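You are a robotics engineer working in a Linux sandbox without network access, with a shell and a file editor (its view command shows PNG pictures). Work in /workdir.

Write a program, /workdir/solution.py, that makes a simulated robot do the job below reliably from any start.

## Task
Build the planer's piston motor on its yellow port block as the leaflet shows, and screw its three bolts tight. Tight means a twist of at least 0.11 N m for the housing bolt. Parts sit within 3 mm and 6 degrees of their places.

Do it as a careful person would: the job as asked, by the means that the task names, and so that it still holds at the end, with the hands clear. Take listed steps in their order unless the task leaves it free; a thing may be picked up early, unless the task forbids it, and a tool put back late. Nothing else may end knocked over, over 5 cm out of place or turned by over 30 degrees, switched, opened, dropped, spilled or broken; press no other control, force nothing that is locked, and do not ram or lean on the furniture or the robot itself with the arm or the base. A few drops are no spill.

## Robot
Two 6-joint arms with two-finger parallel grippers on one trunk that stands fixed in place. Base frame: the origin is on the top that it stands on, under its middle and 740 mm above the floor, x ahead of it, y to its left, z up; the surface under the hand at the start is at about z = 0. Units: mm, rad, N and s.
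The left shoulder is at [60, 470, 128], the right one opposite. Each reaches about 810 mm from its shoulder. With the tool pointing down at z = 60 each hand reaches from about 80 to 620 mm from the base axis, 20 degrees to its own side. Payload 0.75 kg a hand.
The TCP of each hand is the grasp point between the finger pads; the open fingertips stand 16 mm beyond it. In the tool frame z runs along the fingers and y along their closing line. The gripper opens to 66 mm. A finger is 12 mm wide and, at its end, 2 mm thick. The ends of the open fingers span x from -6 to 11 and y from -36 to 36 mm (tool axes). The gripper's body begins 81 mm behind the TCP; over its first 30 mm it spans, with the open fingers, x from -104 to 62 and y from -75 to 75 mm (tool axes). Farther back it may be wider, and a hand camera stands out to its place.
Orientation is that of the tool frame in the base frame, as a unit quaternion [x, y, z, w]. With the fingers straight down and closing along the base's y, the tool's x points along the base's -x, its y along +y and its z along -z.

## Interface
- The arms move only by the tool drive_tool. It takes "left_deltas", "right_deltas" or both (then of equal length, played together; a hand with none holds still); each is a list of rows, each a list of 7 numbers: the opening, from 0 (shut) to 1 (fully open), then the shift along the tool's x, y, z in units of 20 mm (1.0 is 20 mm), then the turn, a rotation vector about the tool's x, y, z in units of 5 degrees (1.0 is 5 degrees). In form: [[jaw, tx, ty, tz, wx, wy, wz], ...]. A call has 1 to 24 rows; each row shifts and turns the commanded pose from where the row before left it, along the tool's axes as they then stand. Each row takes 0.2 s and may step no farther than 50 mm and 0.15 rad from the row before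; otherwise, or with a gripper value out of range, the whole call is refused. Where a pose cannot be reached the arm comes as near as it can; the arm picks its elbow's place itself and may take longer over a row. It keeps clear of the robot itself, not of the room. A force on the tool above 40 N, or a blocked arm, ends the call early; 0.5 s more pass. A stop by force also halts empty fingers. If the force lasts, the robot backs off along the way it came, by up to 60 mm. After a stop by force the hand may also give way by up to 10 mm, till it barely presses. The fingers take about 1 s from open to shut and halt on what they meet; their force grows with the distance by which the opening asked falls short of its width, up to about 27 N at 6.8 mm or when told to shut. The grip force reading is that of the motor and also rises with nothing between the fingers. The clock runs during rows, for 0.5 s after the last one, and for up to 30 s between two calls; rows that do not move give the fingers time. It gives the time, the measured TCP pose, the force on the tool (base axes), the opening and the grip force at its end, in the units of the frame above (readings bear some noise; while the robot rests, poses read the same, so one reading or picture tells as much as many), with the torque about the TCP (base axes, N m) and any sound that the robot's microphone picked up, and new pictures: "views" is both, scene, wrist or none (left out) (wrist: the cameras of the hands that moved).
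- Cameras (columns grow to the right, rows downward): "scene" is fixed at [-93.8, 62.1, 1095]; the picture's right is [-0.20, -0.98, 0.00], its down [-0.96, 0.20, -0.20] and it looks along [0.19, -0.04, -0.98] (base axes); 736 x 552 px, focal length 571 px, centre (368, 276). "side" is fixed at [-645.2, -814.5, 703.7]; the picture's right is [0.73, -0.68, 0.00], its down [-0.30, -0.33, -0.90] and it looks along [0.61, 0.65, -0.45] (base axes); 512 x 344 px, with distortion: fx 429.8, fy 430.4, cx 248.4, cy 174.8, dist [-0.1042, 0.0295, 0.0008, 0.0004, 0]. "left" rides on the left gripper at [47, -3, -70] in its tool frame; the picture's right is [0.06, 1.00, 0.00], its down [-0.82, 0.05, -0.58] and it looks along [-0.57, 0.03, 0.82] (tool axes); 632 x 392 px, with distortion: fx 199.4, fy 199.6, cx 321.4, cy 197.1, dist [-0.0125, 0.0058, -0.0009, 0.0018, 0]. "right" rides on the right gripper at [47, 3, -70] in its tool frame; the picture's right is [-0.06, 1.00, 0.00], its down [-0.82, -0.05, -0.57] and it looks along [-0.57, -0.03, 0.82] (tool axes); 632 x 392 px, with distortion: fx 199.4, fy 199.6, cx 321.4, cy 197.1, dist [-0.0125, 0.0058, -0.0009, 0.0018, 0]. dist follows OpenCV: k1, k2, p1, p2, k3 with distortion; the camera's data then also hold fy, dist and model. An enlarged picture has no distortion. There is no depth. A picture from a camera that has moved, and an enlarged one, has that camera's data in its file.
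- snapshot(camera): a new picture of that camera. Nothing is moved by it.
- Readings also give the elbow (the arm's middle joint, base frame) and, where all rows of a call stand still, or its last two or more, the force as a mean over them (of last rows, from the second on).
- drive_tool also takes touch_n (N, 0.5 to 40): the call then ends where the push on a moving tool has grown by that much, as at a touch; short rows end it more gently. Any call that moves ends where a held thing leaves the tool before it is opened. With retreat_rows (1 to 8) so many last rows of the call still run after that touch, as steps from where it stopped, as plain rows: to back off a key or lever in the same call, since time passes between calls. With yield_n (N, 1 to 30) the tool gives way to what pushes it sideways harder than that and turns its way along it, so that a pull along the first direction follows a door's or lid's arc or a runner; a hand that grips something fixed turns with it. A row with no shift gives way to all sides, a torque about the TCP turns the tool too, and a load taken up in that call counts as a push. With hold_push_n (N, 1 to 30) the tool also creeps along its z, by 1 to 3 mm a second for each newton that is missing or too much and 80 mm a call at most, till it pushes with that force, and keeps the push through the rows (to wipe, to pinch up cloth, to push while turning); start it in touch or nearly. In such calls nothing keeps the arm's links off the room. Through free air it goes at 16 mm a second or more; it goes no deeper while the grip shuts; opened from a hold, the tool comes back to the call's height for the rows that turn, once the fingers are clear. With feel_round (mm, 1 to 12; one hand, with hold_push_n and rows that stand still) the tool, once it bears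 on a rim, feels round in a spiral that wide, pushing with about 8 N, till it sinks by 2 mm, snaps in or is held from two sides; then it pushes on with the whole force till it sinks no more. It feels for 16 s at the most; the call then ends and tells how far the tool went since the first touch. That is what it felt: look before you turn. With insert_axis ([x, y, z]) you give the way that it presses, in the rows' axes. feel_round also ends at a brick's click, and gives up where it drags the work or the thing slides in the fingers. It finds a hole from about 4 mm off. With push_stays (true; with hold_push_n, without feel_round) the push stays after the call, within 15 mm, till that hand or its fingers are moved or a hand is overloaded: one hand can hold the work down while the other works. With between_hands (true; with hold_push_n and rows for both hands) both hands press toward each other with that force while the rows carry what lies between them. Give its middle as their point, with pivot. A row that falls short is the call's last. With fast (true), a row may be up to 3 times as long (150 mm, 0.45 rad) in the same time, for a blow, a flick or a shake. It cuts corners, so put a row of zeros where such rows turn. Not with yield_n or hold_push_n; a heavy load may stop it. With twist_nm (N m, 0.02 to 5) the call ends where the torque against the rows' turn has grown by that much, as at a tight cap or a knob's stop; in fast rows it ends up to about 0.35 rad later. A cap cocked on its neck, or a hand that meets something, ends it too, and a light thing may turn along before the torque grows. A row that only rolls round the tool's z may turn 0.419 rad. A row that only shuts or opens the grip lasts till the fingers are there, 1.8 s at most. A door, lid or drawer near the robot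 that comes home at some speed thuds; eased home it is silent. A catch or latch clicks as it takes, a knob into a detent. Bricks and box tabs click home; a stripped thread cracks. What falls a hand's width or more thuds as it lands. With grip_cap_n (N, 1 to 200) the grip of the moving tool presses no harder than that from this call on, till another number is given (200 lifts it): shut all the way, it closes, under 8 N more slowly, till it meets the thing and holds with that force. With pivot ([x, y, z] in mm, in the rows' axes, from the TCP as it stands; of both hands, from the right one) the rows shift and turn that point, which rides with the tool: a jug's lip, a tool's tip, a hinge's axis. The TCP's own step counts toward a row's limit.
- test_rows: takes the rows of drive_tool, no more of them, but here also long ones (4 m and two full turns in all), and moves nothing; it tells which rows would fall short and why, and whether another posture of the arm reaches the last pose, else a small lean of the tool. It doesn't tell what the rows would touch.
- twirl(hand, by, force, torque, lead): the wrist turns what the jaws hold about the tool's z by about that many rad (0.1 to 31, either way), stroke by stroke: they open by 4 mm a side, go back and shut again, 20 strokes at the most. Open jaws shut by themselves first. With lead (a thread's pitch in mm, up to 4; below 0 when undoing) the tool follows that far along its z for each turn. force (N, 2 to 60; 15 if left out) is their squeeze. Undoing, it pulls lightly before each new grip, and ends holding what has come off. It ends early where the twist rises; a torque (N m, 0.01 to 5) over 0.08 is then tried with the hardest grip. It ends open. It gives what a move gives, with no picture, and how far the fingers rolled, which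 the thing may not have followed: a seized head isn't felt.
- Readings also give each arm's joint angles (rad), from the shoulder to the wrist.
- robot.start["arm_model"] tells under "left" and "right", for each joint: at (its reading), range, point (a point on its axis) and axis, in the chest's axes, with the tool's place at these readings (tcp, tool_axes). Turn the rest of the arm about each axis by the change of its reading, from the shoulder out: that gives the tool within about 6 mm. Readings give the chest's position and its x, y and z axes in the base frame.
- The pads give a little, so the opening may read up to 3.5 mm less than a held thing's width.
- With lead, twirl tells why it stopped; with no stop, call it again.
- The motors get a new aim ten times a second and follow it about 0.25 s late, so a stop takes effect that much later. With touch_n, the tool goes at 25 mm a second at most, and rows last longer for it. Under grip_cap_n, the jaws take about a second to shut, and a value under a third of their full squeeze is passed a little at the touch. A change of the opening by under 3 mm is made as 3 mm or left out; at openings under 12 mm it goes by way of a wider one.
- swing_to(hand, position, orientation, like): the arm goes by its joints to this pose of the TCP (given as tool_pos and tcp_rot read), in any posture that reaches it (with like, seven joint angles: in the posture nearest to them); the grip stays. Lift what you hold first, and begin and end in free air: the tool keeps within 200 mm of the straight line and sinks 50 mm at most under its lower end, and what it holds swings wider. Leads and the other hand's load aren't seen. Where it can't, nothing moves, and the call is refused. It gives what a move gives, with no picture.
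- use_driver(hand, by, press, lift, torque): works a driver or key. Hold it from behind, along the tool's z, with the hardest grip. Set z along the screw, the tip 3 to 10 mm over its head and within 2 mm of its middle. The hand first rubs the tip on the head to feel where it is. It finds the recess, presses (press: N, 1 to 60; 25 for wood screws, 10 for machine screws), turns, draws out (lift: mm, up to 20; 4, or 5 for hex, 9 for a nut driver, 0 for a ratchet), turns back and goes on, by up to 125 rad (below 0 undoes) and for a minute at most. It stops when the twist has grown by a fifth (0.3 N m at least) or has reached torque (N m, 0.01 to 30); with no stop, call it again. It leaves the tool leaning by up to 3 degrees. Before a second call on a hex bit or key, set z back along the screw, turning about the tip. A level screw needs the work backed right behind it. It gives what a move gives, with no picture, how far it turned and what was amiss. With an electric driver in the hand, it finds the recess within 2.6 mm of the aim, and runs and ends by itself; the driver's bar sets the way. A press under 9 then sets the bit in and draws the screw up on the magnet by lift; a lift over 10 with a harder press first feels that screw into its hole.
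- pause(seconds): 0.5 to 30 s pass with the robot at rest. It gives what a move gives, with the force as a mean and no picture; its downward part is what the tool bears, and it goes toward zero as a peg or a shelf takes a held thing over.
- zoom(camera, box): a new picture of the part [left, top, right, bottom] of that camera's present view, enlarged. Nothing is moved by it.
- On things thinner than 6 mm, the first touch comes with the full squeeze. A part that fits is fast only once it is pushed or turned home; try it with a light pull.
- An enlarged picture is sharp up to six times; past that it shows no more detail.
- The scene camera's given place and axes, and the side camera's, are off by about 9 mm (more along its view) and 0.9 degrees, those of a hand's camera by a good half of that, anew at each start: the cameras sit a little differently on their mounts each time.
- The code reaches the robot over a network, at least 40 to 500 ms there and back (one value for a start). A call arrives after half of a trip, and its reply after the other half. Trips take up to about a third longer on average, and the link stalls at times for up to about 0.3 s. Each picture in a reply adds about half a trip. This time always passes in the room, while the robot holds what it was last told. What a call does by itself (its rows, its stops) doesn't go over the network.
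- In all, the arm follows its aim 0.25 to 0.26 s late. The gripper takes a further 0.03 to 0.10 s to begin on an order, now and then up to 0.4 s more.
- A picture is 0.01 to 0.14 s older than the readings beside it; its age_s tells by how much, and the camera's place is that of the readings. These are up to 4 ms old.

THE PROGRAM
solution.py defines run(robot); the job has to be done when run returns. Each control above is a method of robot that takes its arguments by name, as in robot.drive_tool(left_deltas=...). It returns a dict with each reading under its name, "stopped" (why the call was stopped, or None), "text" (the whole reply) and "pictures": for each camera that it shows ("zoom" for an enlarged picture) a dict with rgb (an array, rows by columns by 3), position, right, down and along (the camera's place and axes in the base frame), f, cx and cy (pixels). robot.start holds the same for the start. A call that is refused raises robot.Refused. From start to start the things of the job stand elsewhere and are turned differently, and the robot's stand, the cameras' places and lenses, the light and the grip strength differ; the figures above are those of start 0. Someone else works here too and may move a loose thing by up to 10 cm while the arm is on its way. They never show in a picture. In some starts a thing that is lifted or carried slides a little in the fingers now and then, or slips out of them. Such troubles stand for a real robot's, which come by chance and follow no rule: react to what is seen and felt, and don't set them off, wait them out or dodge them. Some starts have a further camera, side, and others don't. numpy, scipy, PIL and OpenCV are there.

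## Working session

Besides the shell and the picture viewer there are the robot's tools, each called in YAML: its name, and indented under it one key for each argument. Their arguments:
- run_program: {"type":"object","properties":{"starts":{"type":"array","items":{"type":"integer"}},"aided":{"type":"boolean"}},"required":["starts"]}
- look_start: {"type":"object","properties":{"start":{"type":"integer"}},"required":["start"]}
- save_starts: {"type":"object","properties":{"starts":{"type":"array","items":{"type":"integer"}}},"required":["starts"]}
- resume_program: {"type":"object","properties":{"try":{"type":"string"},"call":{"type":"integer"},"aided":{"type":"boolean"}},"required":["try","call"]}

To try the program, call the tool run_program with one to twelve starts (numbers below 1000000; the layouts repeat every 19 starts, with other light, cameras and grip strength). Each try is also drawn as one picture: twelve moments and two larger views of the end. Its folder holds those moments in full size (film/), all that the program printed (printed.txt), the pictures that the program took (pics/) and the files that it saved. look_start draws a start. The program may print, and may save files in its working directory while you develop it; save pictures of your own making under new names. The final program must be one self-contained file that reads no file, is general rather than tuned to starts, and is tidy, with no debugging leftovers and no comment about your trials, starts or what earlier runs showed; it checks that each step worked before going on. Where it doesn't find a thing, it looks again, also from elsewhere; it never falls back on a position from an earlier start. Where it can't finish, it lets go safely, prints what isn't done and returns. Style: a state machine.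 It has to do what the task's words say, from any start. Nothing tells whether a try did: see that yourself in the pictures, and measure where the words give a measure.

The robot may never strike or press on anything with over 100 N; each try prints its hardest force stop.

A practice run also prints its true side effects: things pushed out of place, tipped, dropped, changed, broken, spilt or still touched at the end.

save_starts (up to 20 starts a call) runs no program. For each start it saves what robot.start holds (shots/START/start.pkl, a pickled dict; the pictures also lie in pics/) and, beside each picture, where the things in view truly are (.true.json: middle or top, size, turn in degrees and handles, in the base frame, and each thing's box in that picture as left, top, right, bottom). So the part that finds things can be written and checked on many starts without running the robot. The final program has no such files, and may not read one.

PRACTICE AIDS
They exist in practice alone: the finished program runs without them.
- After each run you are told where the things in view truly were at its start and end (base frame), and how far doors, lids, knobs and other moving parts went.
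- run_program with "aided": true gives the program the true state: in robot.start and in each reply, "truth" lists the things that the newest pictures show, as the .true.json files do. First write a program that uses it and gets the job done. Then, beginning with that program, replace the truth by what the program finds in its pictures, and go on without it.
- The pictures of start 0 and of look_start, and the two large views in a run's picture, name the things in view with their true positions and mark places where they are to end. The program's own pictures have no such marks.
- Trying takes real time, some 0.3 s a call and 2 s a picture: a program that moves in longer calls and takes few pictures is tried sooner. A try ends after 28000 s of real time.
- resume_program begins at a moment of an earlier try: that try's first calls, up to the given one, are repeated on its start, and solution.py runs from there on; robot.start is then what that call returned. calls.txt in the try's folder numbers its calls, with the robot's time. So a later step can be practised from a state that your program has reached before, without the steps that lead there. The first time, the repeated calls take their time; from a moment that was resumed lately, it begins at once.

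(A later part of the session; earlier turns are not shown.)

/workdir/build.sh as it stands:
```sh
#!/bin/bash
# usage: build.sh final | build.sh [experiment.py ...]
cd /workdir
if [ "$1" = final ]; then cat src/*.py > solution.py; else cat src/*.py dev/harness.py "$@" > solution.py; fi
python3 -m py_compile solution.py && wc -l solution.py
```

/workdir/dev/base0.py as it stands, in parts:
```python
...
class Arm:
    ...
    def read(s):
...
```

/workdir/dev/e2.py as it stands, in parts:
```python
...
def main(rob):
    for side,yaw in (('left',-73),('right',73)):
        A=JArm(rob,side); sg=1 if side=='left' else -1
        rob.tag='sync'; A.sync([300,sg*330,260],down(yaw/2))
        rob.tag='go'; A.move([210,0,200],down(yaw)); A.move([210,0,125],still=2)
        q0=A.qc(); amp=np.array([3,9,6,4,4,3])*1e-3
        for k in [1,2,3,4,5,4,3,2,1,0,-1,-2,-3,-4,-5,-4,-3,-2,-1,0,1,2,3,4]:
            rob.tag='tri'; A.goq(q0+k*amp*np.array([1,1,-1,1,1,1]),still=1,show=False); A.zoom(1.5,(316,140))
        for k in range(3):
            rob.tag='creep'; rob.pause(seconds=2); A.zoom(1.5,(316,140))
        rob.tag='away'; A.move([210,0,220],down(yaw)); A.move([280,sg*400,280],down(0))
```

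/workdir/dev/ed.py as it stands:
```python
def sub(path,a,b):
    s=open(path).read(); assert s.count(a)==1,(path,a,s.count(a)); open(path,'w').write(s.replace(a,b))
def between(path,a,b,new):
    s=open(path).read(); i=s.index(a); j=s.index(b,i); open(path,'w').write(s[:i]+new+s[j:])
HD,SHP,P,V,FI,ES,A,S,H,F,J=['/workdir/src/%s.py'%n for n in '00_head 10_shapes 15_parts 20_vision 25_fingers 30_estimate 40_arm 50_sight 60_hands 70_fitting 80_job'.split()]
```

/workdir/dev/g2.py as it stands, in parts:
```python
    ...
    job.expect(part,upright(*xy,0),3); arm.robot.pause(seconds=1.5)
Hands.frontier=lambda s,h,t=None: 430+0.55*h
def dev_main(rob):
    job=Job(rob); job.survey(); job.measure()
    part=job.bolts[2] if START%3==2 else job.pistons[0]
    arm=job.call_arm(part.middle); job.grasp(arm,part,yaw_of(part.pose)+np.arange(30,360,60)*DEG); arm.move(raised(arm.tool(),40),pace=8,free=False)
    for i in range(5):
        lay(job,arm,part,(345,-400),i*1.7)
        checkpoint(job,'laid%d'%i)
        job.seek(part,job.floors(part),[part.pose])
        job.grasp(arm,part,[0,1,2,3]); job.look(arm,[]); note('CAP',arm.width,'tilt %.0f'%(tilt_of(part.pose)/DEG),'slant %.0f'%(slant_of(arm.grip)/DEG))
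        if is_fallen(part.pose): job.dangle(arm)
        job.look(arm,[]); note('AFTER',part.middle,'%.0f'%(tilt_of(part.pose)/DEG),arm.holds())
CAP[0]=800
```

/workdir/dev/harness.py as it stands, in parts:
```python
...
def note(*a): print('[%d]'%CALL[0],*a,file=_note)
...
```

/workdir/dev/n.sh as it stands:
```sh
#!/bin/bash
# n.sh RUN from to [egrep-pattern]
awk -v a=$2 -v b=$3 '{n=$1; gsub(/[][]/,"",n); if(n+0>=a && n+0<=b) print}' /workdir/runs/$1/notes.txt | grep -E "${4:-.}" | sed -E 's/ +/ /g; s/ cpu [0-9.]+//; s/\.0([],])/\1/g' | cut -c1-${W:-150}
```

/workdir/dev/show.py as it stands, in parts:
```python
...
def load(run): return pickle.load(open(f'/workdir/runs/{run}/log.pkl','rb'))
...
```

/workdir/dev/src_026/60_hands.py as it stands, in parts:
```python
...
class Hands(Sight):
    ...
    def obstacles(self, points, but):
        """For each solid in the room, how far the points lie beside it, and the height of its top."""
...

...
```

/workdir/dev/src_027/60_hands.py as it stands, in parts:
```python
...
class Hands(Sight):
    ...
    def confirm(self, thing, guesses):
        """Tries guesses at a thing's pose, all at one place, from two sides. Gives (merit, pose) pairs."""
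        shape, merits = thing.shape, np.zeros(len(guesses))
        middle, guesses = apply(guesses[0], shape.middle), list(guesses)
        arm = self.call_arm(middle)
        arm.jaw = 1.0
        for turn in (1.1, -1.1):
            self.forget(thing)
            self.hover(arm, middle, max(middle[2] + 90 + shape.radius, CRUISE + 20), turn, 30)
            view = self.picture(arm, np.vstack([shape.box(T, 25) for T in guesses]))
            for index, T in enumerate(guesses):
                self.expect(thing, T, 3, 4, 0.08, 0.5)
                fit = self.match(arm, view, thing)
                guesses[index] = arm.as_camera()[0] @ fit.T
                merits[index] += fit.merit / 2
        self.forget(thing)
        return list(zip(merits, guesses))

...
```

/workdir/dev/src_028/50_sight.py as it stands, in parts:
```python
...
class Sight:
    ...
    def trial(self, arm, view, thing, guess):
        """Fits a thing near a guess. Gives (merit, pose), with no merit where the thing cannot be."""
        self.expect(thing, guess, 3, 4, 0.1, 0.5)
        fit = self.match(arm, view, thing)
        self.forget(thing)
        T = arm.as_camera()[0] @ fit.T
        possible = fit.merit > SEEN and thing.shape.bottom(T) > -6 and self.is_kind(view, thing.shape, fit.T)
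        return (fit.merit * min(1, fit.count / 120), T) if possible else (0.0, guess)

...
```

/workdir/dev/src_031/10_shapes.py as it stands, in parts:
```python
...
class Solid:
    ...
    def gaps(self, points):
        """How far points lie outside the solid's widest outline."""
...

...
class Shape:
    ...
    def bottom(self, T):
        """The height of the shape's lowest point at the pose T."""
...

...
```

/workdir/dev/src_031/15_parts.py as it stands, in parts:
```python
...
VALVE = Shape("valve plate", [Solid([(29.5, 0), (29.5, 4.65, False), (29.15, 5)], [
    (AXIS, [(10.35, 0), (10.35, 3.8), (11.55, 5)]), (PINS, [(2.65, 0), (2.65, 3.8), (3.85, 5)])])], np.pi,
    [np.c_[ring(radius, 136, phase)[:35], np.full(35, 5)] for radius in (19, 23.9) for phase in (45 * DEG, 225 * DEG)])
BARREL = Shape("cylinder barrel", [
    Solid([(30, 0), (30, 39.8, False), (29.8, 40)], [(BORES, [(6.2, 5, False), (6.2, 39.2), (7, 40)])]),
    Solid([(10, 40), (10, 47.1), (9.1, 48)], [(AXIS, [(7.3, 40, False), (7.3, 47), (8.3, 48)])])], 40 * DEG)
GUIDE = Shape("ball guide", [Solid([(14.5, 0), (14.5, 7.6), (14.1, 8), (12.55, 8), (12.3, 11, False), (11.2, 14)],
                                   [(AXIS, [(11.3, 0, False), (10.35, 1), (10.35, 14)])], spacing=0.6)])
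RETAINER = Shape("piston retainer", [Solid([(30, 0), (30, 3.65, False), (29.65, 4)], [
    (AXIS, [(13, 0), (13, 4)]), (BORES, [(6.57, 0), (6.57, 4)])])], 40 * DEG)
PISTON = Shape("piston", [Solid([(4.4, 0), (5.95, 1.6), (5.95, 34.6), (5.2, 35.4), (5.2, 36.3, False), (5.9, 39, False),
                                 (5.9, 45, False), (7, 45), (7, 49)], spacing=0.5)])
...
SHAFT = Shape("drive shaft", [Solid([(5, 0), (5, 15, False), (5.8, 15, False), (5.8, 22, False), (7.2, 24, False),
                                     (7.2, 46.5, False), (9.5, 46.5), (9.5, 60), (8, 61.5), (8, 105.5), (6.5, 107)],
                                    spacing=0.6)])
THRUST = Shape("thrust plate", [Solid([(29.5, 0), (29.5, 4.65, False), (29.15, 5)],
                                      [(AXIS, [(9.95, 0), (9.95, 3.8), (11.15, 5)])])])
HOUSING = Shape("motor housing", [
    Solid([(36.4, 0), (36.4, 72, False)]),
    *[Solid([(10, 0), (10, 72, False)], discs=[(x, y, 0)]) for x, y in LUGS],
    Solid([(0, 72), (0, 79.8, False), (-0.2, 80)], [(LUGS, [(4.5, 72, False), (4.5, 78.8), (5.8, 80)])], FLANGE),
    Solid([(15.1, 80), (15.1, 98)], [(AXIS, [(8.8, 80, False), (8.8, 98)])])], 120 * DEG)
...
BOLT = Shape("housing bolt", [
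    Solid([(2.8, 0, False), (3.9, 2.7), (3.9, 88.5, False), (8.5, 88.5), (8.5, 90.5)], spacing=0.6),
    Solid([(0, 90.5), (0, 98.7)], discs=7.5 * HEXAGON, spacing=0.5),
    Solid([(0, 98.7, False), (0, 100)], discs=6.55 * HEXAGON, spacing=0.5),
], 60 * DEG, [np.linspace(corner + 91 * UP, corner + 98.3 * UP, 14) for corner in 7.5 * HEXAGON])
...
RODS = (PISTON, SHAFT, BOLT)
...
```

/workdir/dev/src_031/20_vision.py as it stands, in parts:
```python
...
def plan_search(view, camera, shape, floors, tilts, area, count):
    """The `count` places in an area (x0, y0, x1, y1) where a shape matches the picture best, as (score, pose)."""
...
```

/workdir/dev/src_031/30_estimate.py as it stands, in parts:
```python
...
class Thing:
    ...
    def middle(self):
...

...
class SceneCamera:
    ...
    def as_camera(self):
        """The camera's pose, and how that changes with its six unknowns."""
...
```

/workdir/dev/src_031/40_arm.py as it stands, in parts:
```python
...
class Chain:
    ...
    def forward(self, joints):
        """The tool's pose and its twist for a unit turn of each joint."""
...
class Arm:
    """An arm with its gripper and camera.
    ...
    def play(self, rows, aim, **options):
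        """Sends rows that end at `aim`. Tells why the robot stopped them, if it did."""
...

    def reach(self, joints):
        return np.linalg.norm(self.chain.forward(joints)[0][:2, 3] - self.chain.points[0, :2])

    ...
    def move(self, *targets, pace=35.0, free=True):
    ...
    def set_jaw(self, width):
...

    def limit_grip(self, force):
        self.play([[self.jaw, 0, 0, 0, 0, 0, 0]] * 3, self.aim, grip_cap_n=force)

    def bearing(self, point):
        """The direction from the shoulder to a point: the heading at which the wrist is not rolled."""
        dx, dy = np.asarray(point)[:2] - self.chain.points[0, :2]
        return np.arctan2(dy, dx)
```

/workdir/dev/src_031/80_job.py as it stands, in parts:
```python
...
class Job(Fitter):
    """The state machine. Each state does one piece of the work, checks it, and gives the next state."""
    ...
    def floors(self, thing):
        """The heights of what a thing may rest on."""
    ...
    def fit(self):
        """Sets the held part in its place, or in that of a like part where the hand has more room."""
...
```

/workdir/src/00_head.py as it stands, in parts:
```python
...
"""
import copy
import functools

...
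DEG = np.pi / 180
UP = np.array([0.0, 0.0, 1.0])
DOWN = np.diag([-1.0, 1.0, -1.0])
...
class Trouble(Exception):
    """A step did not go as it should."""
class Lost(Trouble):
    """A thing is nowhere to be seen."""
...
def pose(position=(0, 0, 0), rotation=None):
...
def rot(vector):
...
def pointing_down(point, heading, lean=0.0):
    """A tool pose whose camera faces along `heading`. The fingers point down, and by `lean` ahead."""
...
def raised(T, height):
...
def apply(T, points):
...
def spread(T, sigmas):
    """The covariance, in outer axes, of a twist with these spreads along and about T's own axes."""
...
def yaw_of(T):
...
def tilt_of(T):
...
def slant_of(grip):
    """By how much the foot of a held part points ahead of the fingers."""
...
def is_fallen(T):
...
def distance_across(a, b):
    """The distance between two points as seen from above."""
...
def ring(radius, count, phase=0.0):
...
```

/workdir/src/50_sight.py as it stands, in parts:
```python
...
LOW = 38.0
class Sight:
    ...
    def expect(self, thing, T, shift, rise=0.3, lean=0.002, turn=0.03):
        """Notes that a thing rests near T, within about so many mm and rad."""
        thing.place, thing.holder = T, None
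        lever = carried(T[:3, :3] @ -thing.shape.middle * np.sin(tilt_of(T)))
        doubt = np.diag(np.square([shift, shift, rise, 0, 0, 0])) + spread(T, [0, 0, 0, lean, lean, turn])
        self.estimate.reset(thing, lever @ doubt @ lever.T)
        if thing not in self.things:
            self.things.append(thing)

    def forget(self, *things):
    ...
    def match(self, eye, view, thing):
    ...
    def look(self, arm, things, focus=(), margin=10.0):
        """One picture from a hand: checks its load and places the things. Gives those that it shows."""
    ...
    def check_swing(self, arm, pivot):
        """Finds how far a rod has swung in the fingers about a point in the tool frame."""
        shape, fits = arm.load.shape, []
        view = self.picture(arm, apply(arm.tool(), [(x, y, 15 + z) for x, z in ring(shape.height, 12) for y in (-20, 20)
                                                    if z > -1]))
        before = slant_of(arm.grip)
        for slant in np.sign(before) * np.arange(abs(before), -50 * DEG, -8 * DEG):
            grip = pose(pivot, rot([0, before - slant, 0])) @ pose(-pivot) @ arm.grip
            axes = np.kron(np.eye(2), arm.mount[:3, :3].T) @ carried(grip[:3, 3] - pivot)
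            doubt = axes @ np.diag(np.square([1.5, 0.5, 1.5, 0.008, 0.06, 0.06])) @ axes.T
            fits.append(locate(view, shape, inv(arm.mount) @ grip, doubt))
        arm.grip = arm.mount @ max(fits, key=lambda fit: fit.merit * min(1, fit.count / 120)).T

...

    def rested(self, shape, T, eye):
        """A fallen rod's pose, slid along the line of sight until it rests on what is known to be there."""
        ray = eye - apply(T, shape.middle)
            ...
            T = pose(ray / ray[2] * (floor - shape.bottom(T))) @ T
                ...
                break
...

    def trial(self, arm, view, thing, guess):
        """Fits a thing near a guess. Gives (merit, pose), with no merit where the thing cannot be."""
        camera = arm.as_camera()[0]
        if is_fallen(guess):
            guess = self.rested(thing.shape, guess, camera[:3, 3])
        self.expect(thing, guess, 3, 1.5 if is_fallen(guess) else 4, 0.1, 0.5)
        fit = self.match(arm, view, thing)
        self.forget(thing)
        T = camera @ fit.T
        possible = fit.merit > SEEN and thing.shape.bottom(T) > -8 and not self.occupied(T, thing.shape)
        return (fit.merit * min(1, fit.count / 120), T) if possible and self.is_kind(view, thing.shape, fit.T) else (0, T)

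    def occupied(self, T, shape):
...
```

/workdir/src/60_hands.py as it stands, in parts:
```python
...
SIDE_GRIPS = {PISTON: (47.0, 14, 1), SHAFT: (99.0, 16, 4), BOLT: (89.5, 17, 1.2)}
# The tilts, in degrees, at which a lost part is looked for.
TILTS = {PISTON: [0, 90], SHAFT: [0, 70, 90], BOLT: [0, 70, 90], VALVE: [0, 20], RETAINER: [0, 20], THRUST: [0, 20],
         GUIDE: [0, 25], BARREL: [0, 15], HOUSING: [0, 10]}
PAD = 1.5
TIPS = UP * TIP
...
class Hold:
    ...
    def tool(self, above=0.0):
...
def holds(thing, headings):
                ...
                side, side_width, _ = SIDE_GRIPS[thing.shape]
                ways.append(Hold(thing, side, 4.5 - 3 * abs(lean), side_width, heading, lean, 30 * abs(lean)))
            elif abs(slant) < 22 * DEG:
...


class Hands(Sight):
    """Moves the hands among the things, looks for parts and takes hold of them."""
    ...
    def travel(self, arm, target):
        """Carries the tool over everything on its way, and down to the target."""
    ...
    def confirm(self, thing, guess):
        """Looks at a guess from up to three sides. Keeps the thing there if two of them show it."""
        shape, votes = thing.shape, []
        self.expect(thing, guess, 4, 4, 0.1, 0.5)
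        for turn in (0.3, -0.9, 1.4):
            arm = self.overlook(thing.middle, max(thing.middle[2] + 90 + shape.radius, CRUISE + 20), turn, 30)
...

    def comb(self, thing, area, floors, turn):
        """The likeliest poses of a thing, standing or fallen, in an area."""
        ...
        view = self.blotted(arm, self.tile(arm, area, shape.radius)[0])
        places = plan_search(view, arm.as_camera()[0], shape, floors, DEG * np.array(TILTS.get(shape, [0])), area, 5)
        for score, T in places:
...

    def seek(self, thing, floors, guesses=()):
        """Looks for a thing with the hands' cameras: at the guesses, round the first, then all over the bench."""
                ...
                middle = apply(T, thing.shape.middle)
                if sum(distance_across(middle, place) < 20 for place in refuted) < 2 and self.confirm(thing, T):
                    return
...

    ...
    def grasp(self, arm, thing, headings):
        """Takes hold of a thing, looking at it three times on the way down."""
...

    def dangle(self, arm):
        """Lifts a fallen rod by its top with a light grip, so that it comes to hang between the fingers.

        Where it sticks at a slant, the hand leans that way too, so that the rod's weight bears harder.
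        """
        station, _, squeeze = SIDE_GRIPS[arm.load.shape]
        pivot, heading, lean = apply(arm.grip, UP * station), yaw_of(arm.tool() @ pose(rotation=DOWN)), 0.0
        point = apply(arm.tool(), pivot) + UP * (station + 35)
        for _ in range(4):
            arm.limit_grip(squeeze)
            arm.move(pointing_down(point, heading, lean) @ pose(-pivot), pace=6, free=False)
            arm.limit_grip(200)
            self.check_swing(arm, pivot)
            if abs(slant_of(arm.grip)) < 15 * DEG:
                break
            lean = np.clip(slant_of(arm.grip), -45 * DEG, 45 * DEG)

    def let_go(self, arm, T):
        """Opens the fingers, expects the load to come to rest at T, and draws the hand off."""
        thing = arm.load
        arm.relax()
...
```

```bash
cd /workdir/dev; python3 - <<'E'
from ed import *
sub(S,"doubt = np.diag(np.square([shift, shift, rise, 0, 0, 0])) + spread(T, [0, 0, 0, lean, lean, turn])",
      "doubt = np.diag(np.square([shift, shift, rise, 0, 0, 0.1 * is_fallen(T)]))\n        doubt += spread(T, [0, 0, 0, lean, lean, turn])")
sub(S,"np.arange(abs(before), -50 * DEG, -8 * DEG)","np.arange(abs(before) + 8 * DEG, -50 * DEG, -8 * DEG)")
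sub(S,"max(fits, key=lambda fit: fit.merit * min(1, fit.count / 120)).T","max(fits, key=lambda fit: (fit.merit - 0.2) * fit.count).T")
between(S,"    def rested(self, shape, T, eye):","        fit = self.match(arm, view, thing)\n        self.forget(thing)",'''    def rests(self, shape, T, eye):
        """The poses, along the line of sight to T, at which a shape rests on the bench or on a low thing."""
        ray, found = eye - apply(T, shape.middle), {}
        for floor in sorted({top for _, top in self.obstacles(T[None, :3, 3]) if top < LOW} | {0}, reverse=True):
            T = pose(ray / ray[2] * (floor - shape.bottom(T))) @ T
            tops = [top for gaps, top in self.obstacles(apply(T, [shape.middle])) if gaps[0] < 0]
            if floor in tops + [0] and floor < min(found, default=np.inf) - 6:
                found[floor] = T
        return list(found.values())

    def suppose(self, thing, T):
        """Expects a thing near a rough guess. A fallen rod lies flat where the ground under it is even."""
        shape, under = thing.shape, self.obstacles(apply(T, thing.shape.skin), thing)
        ground = np.max([np.where(gaps < 0, top, 0) for gaps, top in under] + [np.zeros(len(shape.skin))], axis=0)
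        if is_fallen(T) and np.ptp(ground) < 2:
            attitude = rot(UP * np.arctan2(T[1, 2], T[0, 2])) @ rot([0, TILTS[shape][-1] * DEG, 0])
            T = pose(apply(T, shape.middle), attitude) @ pose(-shape.middle)
            self.expect(thing, raised(T, ground[0] - shape.bottom(T)), 3.5, 0.6, 0.02, 0.5)
        else:
            self.expect(thing, T, 3.5, 2 if is_fallen(T) else 4, 0.1, 0.5)

    def trial(self, arm, view, thing, guess):
        """Fits a thing near a guess. Gives (merit, pose), with no merit where the thing cannot be."""
        self.suppose(thing, guess)
''')
sub(S,"        T = camera @ fit.T\n        possible","        T = arm.as_camera()[0] @ fit.T\n        possible")
sub(H,"        self.expect(thing, guess, 4, 4, 0.1, 0.5)\n","        self.suppose(thing, guess)\n")
between(H,"        places = plan_search(view, arm.as_camera()[0]","    def seek(self",'''        camera = arm.as_camera()[0]
        for score, found in plan_search(view, camera, shape, floors, DEG * np.array(TILTS.get(shape, [0])), area, 5):
            for T in self.rests(shape, found, camera[:3, 3]) if shape in RODS else [found]:
                ends = [T, T @ pose(2 * shape.middle, DOWN)] if is_fallen(T) else [T]
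                merit, T = max((self.trial(arm, view, thing, end) for end in ends), key=lambda trial: trial[0])
                if merit:
                    ranked.append((merit + score / 12, T))
        return [T for _, T in sorted(ranked, key=lambda entry: -entry[0])[:3]]

''')
sub(H,"sum(distance_across(middle, place) < 20 for place in refuted) < 2","sum(np.linalg.norm(middle - place) < 11 for place in refuted) < 2")
# TILTS to the parts file
s=open(H).read(); i=s.index("# The tilts, in degrees"); j=s.index("PAD = 1.5"); open(H,'w').write(s[:i]+s[j:])
open(P,'a').write('''# The tilts, in degrees, at which a lost part is looked for. A rod lies flat at the last one.
TILTS = {PISTON: [0, 89], SHAFT: [0, 70, 90], BOLT: [0, 70, 87], VALVE: [0, 20], RETAINER: [0, 20], THRUST: [0, 20],
         GUIDE: [0, 25], BARREL: [0, 15], HOUSING: [0, 10]}
''')
between(H,'    def dangle(self, arm):','    def let_go(self, arm, T):','''    def dangle(self, arm):
        """Lifts a fallen rod by its top with a light grip, so that it comes to hang between the fingers.

        Where it sticks at a slant, the hand leans that way too and bobs, so that the rod's weight bears harder.
        """
        station, _, squeeze = SIDE_GRIPS[arm.load.shape]
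        pivot, heading, lean = apply(arm.grip, UP * station), yaw_of(arm.tool() @ pose(rotation=DOWN)), 0.0
        point = apply(arm.tool(), pivot) + UP * (station + 45)
        for bob in (0, 0, 50, 90, 130):
            arm.limit_grip(squeeze)
            arm.move(pointing_down(point, heading, lean) @ pose(-pivot), pace=6, free=False)
            if bob:
                arm.bob(bob)
            arm.limit_grip(200)
            self.check_swing(arm, pivot)
            if abs(slant_of(arm.grip)) < 15 * DEG:
                break
            lean = np.clip(slant_of(arm.grip), -45 * DEG, 45 * DEG)

''')
sub(A,"    def reach(self, joints):",'''    def bob(self, height):
        """Goes quickly up and down again, twice."""
        up = self.chain.forward(self.aim)[0][2, :3] * height / 20
        stop = self.play([[self.jaw, *(way * up).tolist(), 0, 0, 0] for way in (0.5, 0.5, -1, 1, -1, 0, 0)], self.aim, fast=True)
        if stop:
            raise Trouble(stop)

    def reach(self, joints):''')
sub(H,"heading, lean, 30 * abs(lean)))","heading, lean, 30 * abs(slant)))")
E
grep -n "slant" ../src/60_hands.py; cd ..; ./build.sh dev/g2.py
```

```text
56:            slant = lean + sign * tilt
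59:                ways.append(Hold(thing, side, 4.5 - 3 * abs(lean), side_width, heading, lean, 30 * abs(slant)))
60:            elif abs(slant) < 22 * DEG:
61:                ways.append(Hold(thing, station, 0, width, heading, lean, 25 * abs(slant) + 20 * (slant < -0.2)))
237:        Where it sticks at a slant, the hand leans that way too and bobs, so that the rod's weight bears harder.
249:            if abs(slant_of(arm.grip)) < 15 * DEG:
251:            lean = np.clip(slant_of(arm.grip), -45 * DEG, 45 * DEG)
2037 solution.py
```

```bash
cd /workdir/dev; python3 - <<'E'
from ed import *
sub(H,"heading, lean, 30 * abs(slant)))","heading, lean,\n                                 30 * abs(lean) + 60 * (sign > 0)))")
between(H,'    def dangle(self, arm):','    def let_go(self, arm, T):','''    def dangle(self, arm):
        """Lifts a fallen rod by its top with a light grip, so that it comes to hang between the fingers.

        Where it sticks at a slant, the hand leans that way too and bobs, so that the rod's weight bears harder.
        """
        station, _, squeeze = SIDE_GRIPS[arm.load.shape]
        pivot, tool = apply(arm.grip, UP * station), arm.tool()
        lifted = pointing_down(apply(tool, pivot) + UP * (station + 15), yaw_of(tool @ pose(rotation=DOWN)))
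        with arm.light_grip(squeeze):
            arm.move(lifted @ pose(-pivot), pace=5, free=False)
        self.check_swing(arm, pivot)
        heading = arm.bearing(self.block.middle)
        open_air = np.r_[arm.chain.points[0, :2] + ring(300, 1, heading)[0], 210]
        for height in (0, 50, 90, 130):
            lean = np.clip(slant_of(arm.grip), -45 * DEG, 45 * DEG)
            if abs(lean) > 15 * DEG:
                self.travel(arm, pointing_down(open_air, heading, lean) @ pose(-pivot))
                with arm.light_grip(squeeze):
                    arm.bob(height)
                self.check_swing(arm, pivot)

''')
between(A,"    def limit_grip(self, force):","    def bearing(self",'''    @contextlib.contextmanager
    def light_grip(self, force):
        """Eases the grip to a force for a while."""
        still = [[self.jaw, 0, 0, 0, 0, 0, 0]] * 3
        try:
            self.play(still, self.aim, grip_cap_n=force)
            yield
        finally:
            self.play(still, self.aim, grip_cap_n=200)

''')
sub(HD,"import copy\n","import contextlib\nimport copy\n")
sub('/workdir/dev/g2.py',"Hands.frontier=","""_bob=Arm.bob
def bob(self,h): note('BOB',h); _bob(self,h)
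Arm.bob=bob
Hands.frontier=""")
sub('/workdir/dev/g2.py',"""        job.seek(part,job.floors(part),[part.pose])
        job.grasp(arm,part,[0,1,2,3]); job.look(arm,[]); note('CAP',arm.width,'tilt %.0f'%(tilt_of(part.pose)/DEG),'slant %.0f'%(slant_of(arm.grip)/DEG))
        if is_fallen(part.pose): job.dangle(arm)
""","""        for k in range(3):
          try:
            job.forget(part); arm.load=None; part.place=pose((0,0,0))@part.pose; part.holder=None
            T=job.comb(part,(*(part.middle[:2]-90),*(part.middle[:2]+90)),[0],0)
            if not any(job.confirm(part,t) for t in T): raise Lost('x')
            job.grasp(arm,part,[0,1,2,3]); job.look(arm,[]); note('CAP',arm.width,'tilt %.0f'%(tilt_of(part.pose)/DEG),'slant %.0f'%(slant_of(arm.grip)/DEG))
            if is_fallen(part.pose): job.dangle(arm)
            break
          except Lost: raise
          except Trouble as e:
            note('TROUBLE',e); part.place=part.pose; part.holder=None; arm.load=None; arm.set_jaw(30); arm.move(raised(arm.tool(),60),free=False)
""")
sub('/workdir/dev/g2.py',"CAP[0]=800","CAP[0]=750")
E
cd ..; ./build.sh dev/g2.py
```

```text
2059 solution.py
```

run_program:
  starts: [0,1,3]
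  aided: true

```text
start 0: the program ran to its end; ended at 291 s after 132 calls; force stops 1, the hardest at 53 N; side effects: motor piston is still touched; picture: runs/033_start0/film.png
truly, at the start (base frame, mm): valve plate middle [75.0, 145.0, 16.0], turned -70.0 degrees; cylinder barrel middle [175.0, 179.0, 24.0], turned -86.0 degrees; ball guide middle [295.0, 129.0, 7.0], turned -108.0 degrees; piston retainer middle [75.0, 235.0, 15.0], turned -90.0 degrees; motor piston middle [59.0, -169.0, 29.0], turned -90.0 degrees; motor piston middle [59.0, -215.0, 29.0], turned -90.0 degrees; motor piston middle [59.0, -261.0, 29.0], turned -90.0 degrees; motor piston middle [105.0, -169.0, 29.0], turned -90.0 degrees; motor piston middle [105.0, -215.0, 29.0], turned -90.0 degrees; motor piston middle [105.0, -261.0, 29.0], turned -90.0 degrees; motor piston middle [151.0, -169.0, 29.0], turned -90.0 degrees; motor piston middle [151.0, -215.0, 29.0], turned -90.0 degrees; motor piston middle [151.0, -261.0, 29.0], turned -90.0 degrees; drive shaft middle [250.0, -166.0, 58.0], turned -90.0 degrees; thrust plate middle [75.0, 325.0, 16.0], turned -90.0 degrees; motor housing middle [210.0, 320.0, 49.0], turned -80.0 degrees
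truly, at the end (base frame, mm): valve plate middle [75.0, 145.0, 16.0], turned -70.0 degrees; cylinder barrel middle [175.0, 179.0, 24.0], turned -86.0 degrees; ball guide middle [295.0, 129.0, 7.0], turned -108.0 degrees; piston retainer middle [75.0, 235.0, 15.0], turned -90.0 degrees; motor piston middle [59.0, -169.0, 29.0], turned -90.0 degrees; motor piston middle [59.0, -215.0, 29.0], turned -90.0 degrees; motor piston middle [339.0, -399.0, 48.0], turned 121.0 degrees; motor piston middle [105.0, -169.0, 29.0], turned -90.0 degrees; motor piston middle [105.0, -215.0, 29.0], turned -90.0 degrees; motor piston middle [105.0, -261.0, 29.0], turned -90.0 degrees; motor piston middle [151.0, -169.0, 29.0], turned -90.0 degrees; motor piston middle [151.0, -215.0, 29.0], turned -90.0 degrees; motor piston middle [151.0, -261.0, 29.0], turned -90.0 degrees; drive shaft middle [250.0, -166.0, 58.0], turned -90.0 degrees; thrust plate middle [75.0, 325.0, 16.0], turned -90.0 degrees; motor housing middle [210.0, 320.0, 49.0], turned -80.0 degrees
Traceback (most recent call last):
  File "solution.py", line 936, in move
    self.follow(path[1:], free)
    ~~~~~~~~~~~^^^^^^^^^^^^^^^^
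  File "solution.py", line 1972, in follow
    q0=self.joints; _follow(self,path,free); J=self.chain.forward(self.joints)[1]; e=self.joints-path[-1]
                    ~~~~~~~^^^^^^^^^^^^^^^^
  File "solution.py", line 898, in follow
    self.drive(aims + [aims[-1]] * 2 + [aims[-1] - heading * play])
    ~~~~~~~~~~^^^^^^^^^^^^^^^^^^^^^^^^^^^^^^^^^^^^^^^^^^^^^^^^^^^^^
  File "solution.py", line 852, in drive
    raise Trouble(stop)
<run_path>.Trouble: stopped in row 15 (right hand): the force on the tool passed its limit at 53 N (the readings are from after the stop); the commanded pose is now the measured one
calls 132 wall 357 cpu 118

start 1: the program ran to its end; ended at 374 s after 195 calls; force stops 1, the hardest at 58 N; side effects: motor piston is still touched; picture: runs/033_start1/film.png
truly, at the start (base frame, mm): valve plate middle [75.0, 145.0, 16.0], turned -70.0 degrees; cylinder barrel middle [180.0, 167.0, 24.0], turned -102.0 degrees; ball guide middle [262.0, 170.0, 7.0], turned -65.0 degrees; piston retainer middle [75.0, 235.0, 15.0], turned -90.0 degrees; motor piston middle [59.0, -169.0, 29.0], turned -90.0 degrees; motor piston middle [59.0, -215.0, 29.0], turned -90.0 degrees; motor piston middle [59.0, -261.0, 29.0], turned -90.0 degrees; motor piston middle [105.0, -169.0, 29.0], turned -90.0 degrees; motor piston middle [105.0, -215.0, 29.0], turned -90.0 degrees; motor piston middle [105.0, -261.0, 29.0], turned -90.0 degrees; motor piston middle [151.0, -169.0, 29.0], turned -90.0 degrees; motor piston middle [151.0, -215.0, 29.0], turned -90.0 degrees; motor piston middle [151.0, -261.0, 29.0], turned -90.0 degrees; drive shaft middle [250.0, -166.0, 58.0], turned -90.0 degrees; thrust plate middle [75.0, 325.0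, 16.0], turned -90.0 degrees; motor housing middle [226.0, 285.0, 49.0], turned -89.0 degrees
truly, at the end (base frame, mm): valve plate middle [75.0, 145.0, 16.0], turned -70.0 degrees; cylinder barrel middle [180.0, 167.0, 24.0], turned -102.0 degrees; ball guide middle [262.0, 170.0, 7.0], turned -65.0 degrees; piston retainer middle [75.0, 235.0, 15.0], turned -90.0 degrees; motor piston middle [59.0, -169.0, 29.0], turned -90.0 degrees; motor piston middle [59.0, -215.0, 29.0], turned -90.0 degrees; motor piston middle [350.0, -409.0, 80.0], turned 76.0 degrees; motor piston middle [105.0, -169.0, 29.0], turned -90.0 degrees; motor piston middle [105.0, -215.0, 29.0], turned -90.0 degrees; motor piston middle [105.0, -261.0, 29.0], turned -90.0 degrees; motor piston middle [151.0, -169.0, 29.0], turned -90.0 degrees; motor piston middle [151.0, -215.0, 29.0], turned -90.0 degrees; motor piston middle [151.0, -261.0, 29.0], turned -90.0 degrees; drive shaft middle [250.0, -166.0, 58.0], turned -90.0 degrees; thrust plate middle [75.0, 325.0, 16.0], turned -90.0 degrees; motor housing middle [226.0, 285.0, 49.0], turned -89.0 degrees
Traceback (most recent call last):
  File "solution.py", line 936, in move
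    self.follow(path[1:], free)
    ~~~~~~~~~~~^^^^^^^^^^^^^^^^
  File "solution.py", line 1972, in follow
    q0=self.joints; _follow(self,path,free); J=self.chain.forward(self.joints)[1]; e=self.joints-path[-1]
                    ~~~~~~~^^^^^^^^^^^^^^^^
  File "solution.py", line 898, in follow
    self.drive(aims + [aims[-1]] * 2 + [aims[-1] - heading * play])
    ~~~~~~~~~~^^^^^^^^^^^^^^^^^^^^^^^^^^^^^^^^^^^^^^^^^^^^^^^^^^^^^
  File "solution.py", line 852, in drive
    raise Trouble(stop)
<run_path>.Trouble: stopped in row 15 (right hand): the force on the tool passed its limit at 58 N (the readings are from after the stop); the commanded pose is now the measured one
calls 195 wall 437 cpu 123

start 3: the program ran to its end; ended at 448 s after 196 calls; force stops 1, the hardest at 50 N; side effects: motor piston is still touched; picture: runs/033_start3/film.png
truly, at the start (base frame, mm): valve plate middle [75.0, 145.0, 16.0], turned -70.0 degrees; cylinder barrel middle [174.0, 146.0, 24.0], turned -76.0 degrees; ball guide middle [307.0, 158.0, 7.0], turned -117.0 degrees; piston retainer middle [75.0, 235.0, 15.0], turned -90.0 degrees; motor piston middle [59.0, -169.0, 29.0], turned -90.0 degrees; motor piston middle [59.0, -215.0, 29.0], turned -90.0 degrees; motor piston middle [59.0, -261.0, 29.0], turned -90.0 degrees; motor piston middle [105.0, -169.0, 29.0], turned -90.0 degrees; motor piston middle [105.0, -215.0, 29.0], turned -90.0 degrees; motor piston middle [105.0, -261.0, 29.0], turned -90.0 degrees; motor piston middle [151.0, -169.0, 29.0], turned -90.0 degrees; motor piston middle [151.0, -215.0, 29.0], turned -90.0 degrees; motor piston middle [151.0, -261.0, 29.0], turned -90.0 degrees; drive shaft middle [250.0, -166.0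, 58.0], turned -90.0 degrees; thrust plate middle [75.0, 325.0, 16.0], turned -90.0 degrees; motor housing middle [290.0, 276.0, 49.0], turned -80.0 degrees
truly, at the end (base frame, mm): valve plate middle [75.0, 145.0, 16.0], turned -70.0 degrees; cylinder barrel middle [174.0, 146.0, 24.0], turned -76.0 degrees; ball guide middle [307.0, 158.0, 7.0], turned -117.0 degrees; piston retainer middle [75.0, 235.0, 15.0], turned -90.0 degrees; motor piston middle [59.0, -169.0, 29.0], turned -90.0 degrees; motor piston middle [59.0, -215.0, 29.0], turned -90.0 degrees; motor piston middle [353.0, -386.0, 112.0], turned -84.0 degrees; motor piston middle [105.0, -169.0, 29.0], turned -90.0 degrees; motor piston middle [105.0, -215.0, 29.0], turned -90.0 degrees; motor piston middle [105.0, -261.0, 29.0], turned -90.0 degrees; motor piston middle [151.0, -169.0, 29.0], turned -90.0 degrees; motor piston middle [151.0, -215.0, 29.0], turned -90.0 degrees; motor piston middle [151.0, -261.0, 29.0], turned -90.0 degrees; drive shaft middle [250.0, -166.0, 58.0], turned -90.0 degrees; thrust plate middle [75.0, 325.0, 16.0], turned -90.0 degrees; motor housing middle [290.0, 276.0, 49.0], turned -80.0 degrees
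Traceback (most recent call last):
  File "solution.py", line 936, in move
    self.follow(path[1:], free)
    ~~~~~~~~~~~^^^^^^^^^^^^^^^^
  File "solution.py", line 1972, in follow
    q0=self.joints; _follow(self,path,free); J=self.chain.forward(self.joints)[1]; e=self.joints-path[-1]
                    ~~~~~~~^^^^^^^^^^^^^^^^
  File "solution.py", line 898, in follow
    self.drive(aims + [aims[-1]] * 2 + [aims[-1] - heading * play])
    ~~~~~~~~~~^^^^^^^^^^^^^^^^^^^^^^^^^^^^^^^^^^^^^^^^^^^^^^^^^^^^^
  File "solution.py", line 852, in drive
    raise Trouble(stop)
<run_path>.Trouble: stopped in row 13 (right hand): the force on the tool passed its limit at 50 N (the readings are from after the stop); the commanded pose is now the measured one
calls 196 wall 486 cpu 125
```

```bash
cd /workdir; for s in 0 1 3; do echo == $s; W=120 dev/n.sh 033_start$s 70 9999 'CAP|SWUNG|BOB|HOLD|CONFIRM|COMB|STOPPED|TROUBLE|truth motor piston.*, [0-9]+\], -?[0-9]+, [0-9][0-9]\]' | awk '/truth/{t=$0; next} {if(t && /SWUNG|CONFIRM/) print t; t=""; print}' | sed 's/piston //; s/motor //'; done
```

```text
== 0
[78] COMB [ 255. -490. 435. -310.] 0 [[316, -412, 6], [283, -404, 6], [290, -434, 6]]
[86] CONFIRM True [ 315.52 -412.1 5.63] 88 -> [ 315.87 -412.61 6.07] 89
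[87] HOLD cost 0 crowd 0 head 19 lean 0 [ 296.05 -419.55 20.11] tests 1
[105] CAP 12.5 tilt 89 slant 89
[109] SWUNG tilt 89 slant 89 [ 314.18 -412.05 66.43] w 12.5 pivot [ 0.36 0.01 46.75]
[111] BOB 0
[114] SWUNG tilt 132 slant 88 [ 159.25 -170.35 225.3 ] w 12.5 pivot [-0.36 0.04 47.21]
[116] BOB 50
[119] SWUNG tilt 133 slant 87 [ 161.39 -168.24 228.4 ] w 12.5 pivot [-0.96 0.31 47.63]
[121] BOB 90
[124] SWUNG tilt 132 slant 87 [ 161.33 -169.32 224.63] w 12.5 pivot [-1.45 0.68 48.01]
[126] BOB 130
[129] SWUNG tilt 131 slant 86 [ 156.13 -165.61 222.7 ] w 12.4 pivot [-1.52 0.58 48.06]
[132] drive_tool STOPPED stopped in row 15 (right hand): the force on the tool passed its limit at 53 N (the readings ar
== 1
[78] COMB [ 255. -490. 435. -310.] 0 [[313, -404, 5], [297, -422, 6], [325, -402, 5]]
[86] CONFIRM True [ 312.55 -403.62 4.55] 92 -> [ 311.77 -403.93 6.31] 89
[87] HOLD cost 0 crowd 0 head 5 lean 0 [ 290.86 -405.83 20.27] tests 1
[106] CAP 12.2 tilt 89 slant 88
[110] SWUNG tilt 88 slant 88 [ 312.64 -403.28 65.93] w 12.2 pivot [ 0.38 -0.32 46.65]
[112] BOB 0
[115] SWUNG tilt 130 slant 85 [ 156.19 -166.65 223.28] w 12.2 pivot [-1.18 1.23 47.98]
[117] BOB 50
[120] SWUNG tilt 131 slant 85 [ 157.88 -165.93 226.58] w 12.2 pivot [-1.94 1.84 48.53]
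[122] BOB 90
[125] SWUNG tilt 131 slant 85 [ 156.86 -165.02 225.11] w 12.2 pivot [-1.99 1.84 48.59]
[127] BOB 130
[130] SWUNG tilt 99 slant 54 [ 159.17 -157.03 214.12] w 12.2 pivot [-1.37 0.77 49.39]
[139] COMB [ 255. -490. 435. -310.] 0 [[342, -425, 7], [359, -450, 6], [322, -440, 6]]
[147] CONFIRM True [ 341.55 -424.87 6.84] 89 -> [ 344.39 -425.69 6.11] 89
[148] HOLD cost 3 crowd 0 head 78 lean 0 [ 339.95 -446.21 20.33] tests 1
[168] CAP 12.2 tilt 89 slant 89
[172] SWUNG tilt 88 slant 88 [ 343.5 -425.81 66.75] w 12.2 pivot [-1.44 -0.62 47.96]
[174] BOB 0
[177] SWUNG tilt 132 slant 87 [ 157.37 -164.99 223.85] w 12.2 pivot [-3. -1.08 48.99]
[179] BOB 50
[182] SWUNG tilt 133 slant 87 [ 158.34 -164.3 227.14] w 12.2 pivot [-3.89 -1.29 49.5 ]
[184] BOB 90
[187] SWUNG tilt 133 slant 87 [ 160.14 -162.81 227.35] w 12.2 pivot [-5.04 -1.51 50.05]
[189] BOB 130
[192] SWUNG tilt 132 slant 87 [ 157.74 -162.25 227.81] w 12.2 pivot [-5.1 -1.47 50.12]
[195] drive_tool STOPPED stopped in row 15 (right hand): the force on the tool passed its limit at 58 N (the readings ar
== 3
[80] COMB [ 255. -490. 435. -310.] 0 [[313, -413, 5], [282, -404, 6]]
[88] CONFIRM True [ 312.51 -413.04 4.65] 92 -> [ 312.04 -413.53 5.85] 89
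[89] HOLD cost 0 crowd 0 head 21 lean 0 [ 292.39 -420.91 19.78] tests 1
[108] CAP 12.5 tilt 89 slant 89
[112] SWUNG tilt 49 slant 49 [ 308.61 -415.1 52.1 ] w 12.5 pivot [-0.23 0.16 47.32]
[114] BOB 0
[117] SWUNG tilt 93 slant 48 [ 158.01 -162.04 209.81] w 12.5 pivot [-0.28 0.16 47.48]
[119] BOB 50
[122] SWUNG tilt 76 slant 31 [ 159.74 -160.03 207.2 ] w 12.5 pivot [-0.73 0.31 49.76]
[124] BOB 90
[127] SWUNG tilt 48 slant 17 [ 157.98 -167.76 195.71] w 12.5 pivot [-0.18 0.13 48.43]
[129] BOB 130
[132] SWUNG tilt 34 slant 17 [ 153.49 -166.89 190.78] w 12.5 pivot [-0.07 0.09 48.7 ]
[141] COMB [ 255. -490. 435. -310.] 0 [[323, -418, 5], [317, -444, 6], [300, -413, 7]]
[149] CONFIRM True [ 322.77 -417.72 5.06] 91 -> [ 322.39 -418.31 5.87] 89
[150] HOLD cost 0 crowd 0 head 33 lean 0 [ 304.82 -429.8 19.95] tests 1
[169] CAP 12.5 tilt 89 slant 89
[173] SWUNG tilt 87 slant 87 [ 324.2 -419. 63.23] w 12.5 pivot [-1.09 0.77 47.69]
[175] BOB 0
[178] SWUNG tilt 134 slant 89 [ 156.89 -167.95 225.54] w 12.5 pivot [-0.39 0.32 47.23]
[180] BOB 50
[183] SWUNG tilt 134 slant 88 [ 154.38 -166.7 229.85] w 12.5 pivot [-0.27 0.28 47.15]
[185] BOB 90
[188] SWUNG tilt 133 slant 88 [ 157.07 -169.65 227.58] w 12.5 pivot [-0.19 0.2 47.09]
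[190] BOB 130
[193] SWUNG tilt 132 slant 87 [ 155.47 -168.5 221.08] w 12.5 pivot [-0.26 0.26 47.13]
[196] drive_tool STOPPED stopped in row 13 (right hand): the force on the tool passed its limit at 50 N (the readings ar
```

```bash
cd /workdir; python3 - <<'E'
import pickle
for run in ('033_start0','033_start1','033_start3','032_start1','032_start2'):
    L,F=pickle.load(open('runs/%s/log.pkl'%run,'rb'))
    print(run); cap=200; line=''
    for c,n,t,k,r in L:
        if n=='drive_tool' and 'right_deltas' in k:
            cap=k.get('grip_cap_n',cap)
            if cap<200: line+=' %d:%.1f/%.1f'%(c,r['right_grip_width'],r['right_grasp_force'])
            elif line: print('  ',line,'|',end=''); line=''
    print()
# empty closing forces
L,F=pickle.load(open('runs/033_start0/log.pkl','rb'))
print([(round(k['right_deltas'][-1][0]*66,1),r['right_grip_width'],r['right_grasp_force']) for c,n,t,k,r in L if n=='drive_tool' and 'right_deltas' in k and 50<c<106][::3])
E
grep -n "grip_cap\|cap" runs/033_start0/calls.txt | head -3
```

```text
033_start0
    106:13.3/2.7 107:13.3/3.0 |    111:13.3/2.5 112:13.3/3.1 |    116:13.3/3.0 117:13.3/3.1 |    121:13.3/2.9 122:13.3/3.4 |    126:13.3/2.8 127:13.3/3.2 |
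033_start1
    107:13.3/2.8 108:13.3/3.4 |    112:13.3/2.8 113:13.3/3.3 |    117:13.3/3.3 118:13.3/2.7 |    122:13.3/3.4 123:13.3/3.4 |    127:13.3/3.0 128:13.6/3.0 |    169:13.3/3.2 170:13.3/2.7 |    174:13.3/3.1 175:13.3/3.0 |    179:13.3/3.8 180:13.3/3.0 |    184:13.3/3.0 185:13.3/3.3 |    189:13.3/3.3 190:13.3/2.9 |
033_start3
    109:13.4/2.6 110:13.3/2.8 |    114:13.3/3.4 115:13.3/2.6 |    119:13.3/3.1 120:13.3/2.5 |    124:13.3/3.4 125:13.4/2.5 |    129:13.3/3.3 130:13.3/3.1 |    170:13.3/3.3 171:13.3/3.0 |    175:13.3/2.9 176:13.3/2.6 |    180:13.3/3.2 181:13.3/2.4 |    185:13.3/2.9 186:13.3/3.2 |    190:13.3/3.4 191:13.3/3.0 |
032_start1
    126:13.3/3.3 127:13.3/2.6 |    130:13.3/3.2 131:13.3/3.2 |    134:13.3/3.5 135:13.3/2.6 |    138:13.3/2.6 139:13.3/2.7 |
032_start2
    118:16.3/3.7 119:16.3/2.7 120:16.3/3.6 |    123:16.3/3.3 124:16.3/2.4 |    180:16.3/3.6 181:16.3/2.7 182:16.3/2.8 |    185:16.3/3.7 186:16.3/3.6 |    247:16.7/3.6 248:16.3/3.5 249:16.3/3.5 |    252:16.3/3.5 253:16.3/3.4 |
[(25.5, 26.0, 0.1), (25.5, 26.0, 0.0), (0.0, 12.4, 27.0), (0.0, 12.4, 27.1), (66.0, 66.0, 0.1), (23.0, 22.8, 0.0), (23.0, 22.8, 0.0), (23.0, 22.8, 0.1), (23.0, 22.8, 0.0), (0.0, 12.5, 27.2)]
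```

```bash
cd /workdir; sed -n 104,110p runs/033_start0/calls.txt | cut -c1-150; cat > dev/g3.py <<'E'
def dev_main(rob):
    job=Job(rob) if 0 else None
    def d(jaw,rows=4,dz=0,**k):
        r=rob.drive_tool(right_deltas=[[jaw/66,0,0,dz/20/rows,0,0,0]]*rows,views='wrist',**k)
        t=[t for t in (r['truth']['things'] if isinstance(r['truth'],dict) else r['truth']) if 'piston' in t['name'] and t['centre'][1]<-300]
        print('ask %.1f'%jaw,'w',r['right_grip_width'],'F',r['right_grasp_force'],[(t['centre'],t.get('tilt')) for t in t],r['stopped'])
    d(0,8,-58)
    for a in (10,12.1,12.5,12.8,13.1,13.4,13.7,14.0):
        d(a,6); d(0,3)
E
./build.sh dev/g3.py
```

```text
104 231.2 s drive_tool
105 231.6 s zoom
106 233.4 s drive_tool
107 237.6 s drive_tool
108 239.2 s drive_tool
109 239.5 s zoom
110 246.1 s drive_tool
2038 solution.py
```

resume_program:
  try: "033_start0"
  call: 105
  aided: true

```text
start 0: the program ran to its end; ended at 268 s after 17 calls; force stops 0; side effects: none; picture: runs/034_start0/film.png
truly, at the start (base frame, mm): valve plate middle [75.0, 145.0, 16.0], turned -70.0 degrees; cylinder barrel middle [175.0, 179.0, 24.0], turned -86.0 degrees; ball guide middle [295.0, 129.0, 7.0], turned -108.0 degrees; piston retainer middle [75.0, 235.0, 15.0], turned -90.0 degrees; motor piston middle [59.0, -169.0, 29.0], turned -90.0 degrees; motor piston middle [59.0, -215.0, 29.0], turned -90.0 degrees; motor piston middle [59.0, -261.0, 29.0], turned -90.0 degrees; motor piston middle [105.0, -169.0, 29.0], turned -90.0 degrees; motor piston middle [105.0, -215.0, 29.0], turned -90.0 degrees; motor piston middle [105.0, -261.0, 29.0], turned -90.0 degrees; motor piston middle [151.0, -169.0, 29.0], turned -90.0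 degrees; motor piston middle [151.0, -215.0, 29.0], turned -90.0 degrees; motor piston middle [151.0, -261.0, 29.0], turned -90.0 degrees; drive shaft middle [250.0, -166.0, 58.0], turned -90.0 degrees; thrust plate middle [75.0, 325.0, 16.0], turned -90.0 degrees; motor housing middle [210.0, 320.0, 49.0], turned -80.0 degrees
truly, at the end (base frame, mm): valve plate middle [75.0, 145.0, 16.0], turned -70.0 degrees; cylinder barrel middle [175.0, 179.0, 24.0], turned -86.0 degrees; ball guide middle [295.0, 129.0, 7.0], turned -108.0 degrees; piston retainer middle [75.0, 235.0, 15.0], turned -90.0 degrees; motor piston middle [59.0, -169.0, 29.0], turned -90.0 degrees; motor piston middle [59.0, -215.0, 29.0], turned -90.0 degrees; motor piston middle [307.0, -411.0, 7.0], turned -74.0 degrees; motor piston middle [105.0, -169.0, 29.0], turned -90.0 degrees; motor piston middle [105.0, -215.0, 29.0], turned -90.0 degrees; motor piston middle [105.0, -261.0, 29.0], turned -90.0 degrees; motor piston middle [151.0, -169.0, 29.0], turned -90.0 degrees; motor piston middle [151.0, -215.0, 29.0], turned -90.0 degrees; motor piston middle [151.0, -261.0, 29.0], turned -90.0 degrees; drive shaft middle [250.0, -166.0, 58.0], turned -90.0 degrees; thrust plate middle [75.0, 325.0, 16.0], turned -90.0 degrees; motor housing middle [210.0, 320.0, 49.0], turned -80.0 degrees
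ask 0.0 w 12.5 F 26.9 [([307.0, -412.0, 57.0], 88)] None
ask 10.0 w 12.8 F 11.9 [([307.0, -411.0, 59.0], 88)] None
ask 0.0 w 12.5 F 26.9 [([308.0, -411.0, 59.0], 88)] None
ask 12.1 w 12.5 F 27.2 [([308.0, -411.0, 60.0], 88)] None
ask 0.0 w 12.5 F 26.8 [([308.0, -411.0, 60.0], 88)] None
ask 12.5 w 12.5 F 0.0 [([307.0, -411.0, 7.0], 89)] None
ask 0.0 w 0.0 F 18.7 [([307.0, -411.0, 7.0], 89)] None
ask 12.8 w 13.0 F 0.0 [([307.0, -411.0, 7.0], 89)] None
ask 0.0 w 0.0 F 21.5 [([307.0, -411.0, 7.0], 89)] None
ask 13.1 w 13.0 F 0.0 [([307.0, -411.0, 7.0], 89)] None
ask 0.0 w 0.0 F 21.0 [([307.0, -411.0, 7.0], 89)] None
ask 13.4 w 13.0 F 0.2 [([307.0, -411.0, 7.0], 89)] None
ask 0.0 w 0.0 F 21.1 [([307.0, -411.0, 7.0], 89)] None
ask 13.7 w 14.0 F 0.0 [([307.0, -411.0, 7.0], 89)] None
ask 0.0 w 0.0 F 20.6 [([307.0, -411.0, 7.0], 89)] None
ask 14.0 w 14.0 F 0.1 [([307.0, -411.0, 7.0], 89)] None
ask 0.0 w 0.0 F 20.9 [([307.0, -411.0, 7.0], 89)] None
calls 17 wall 147 cpu 1
```

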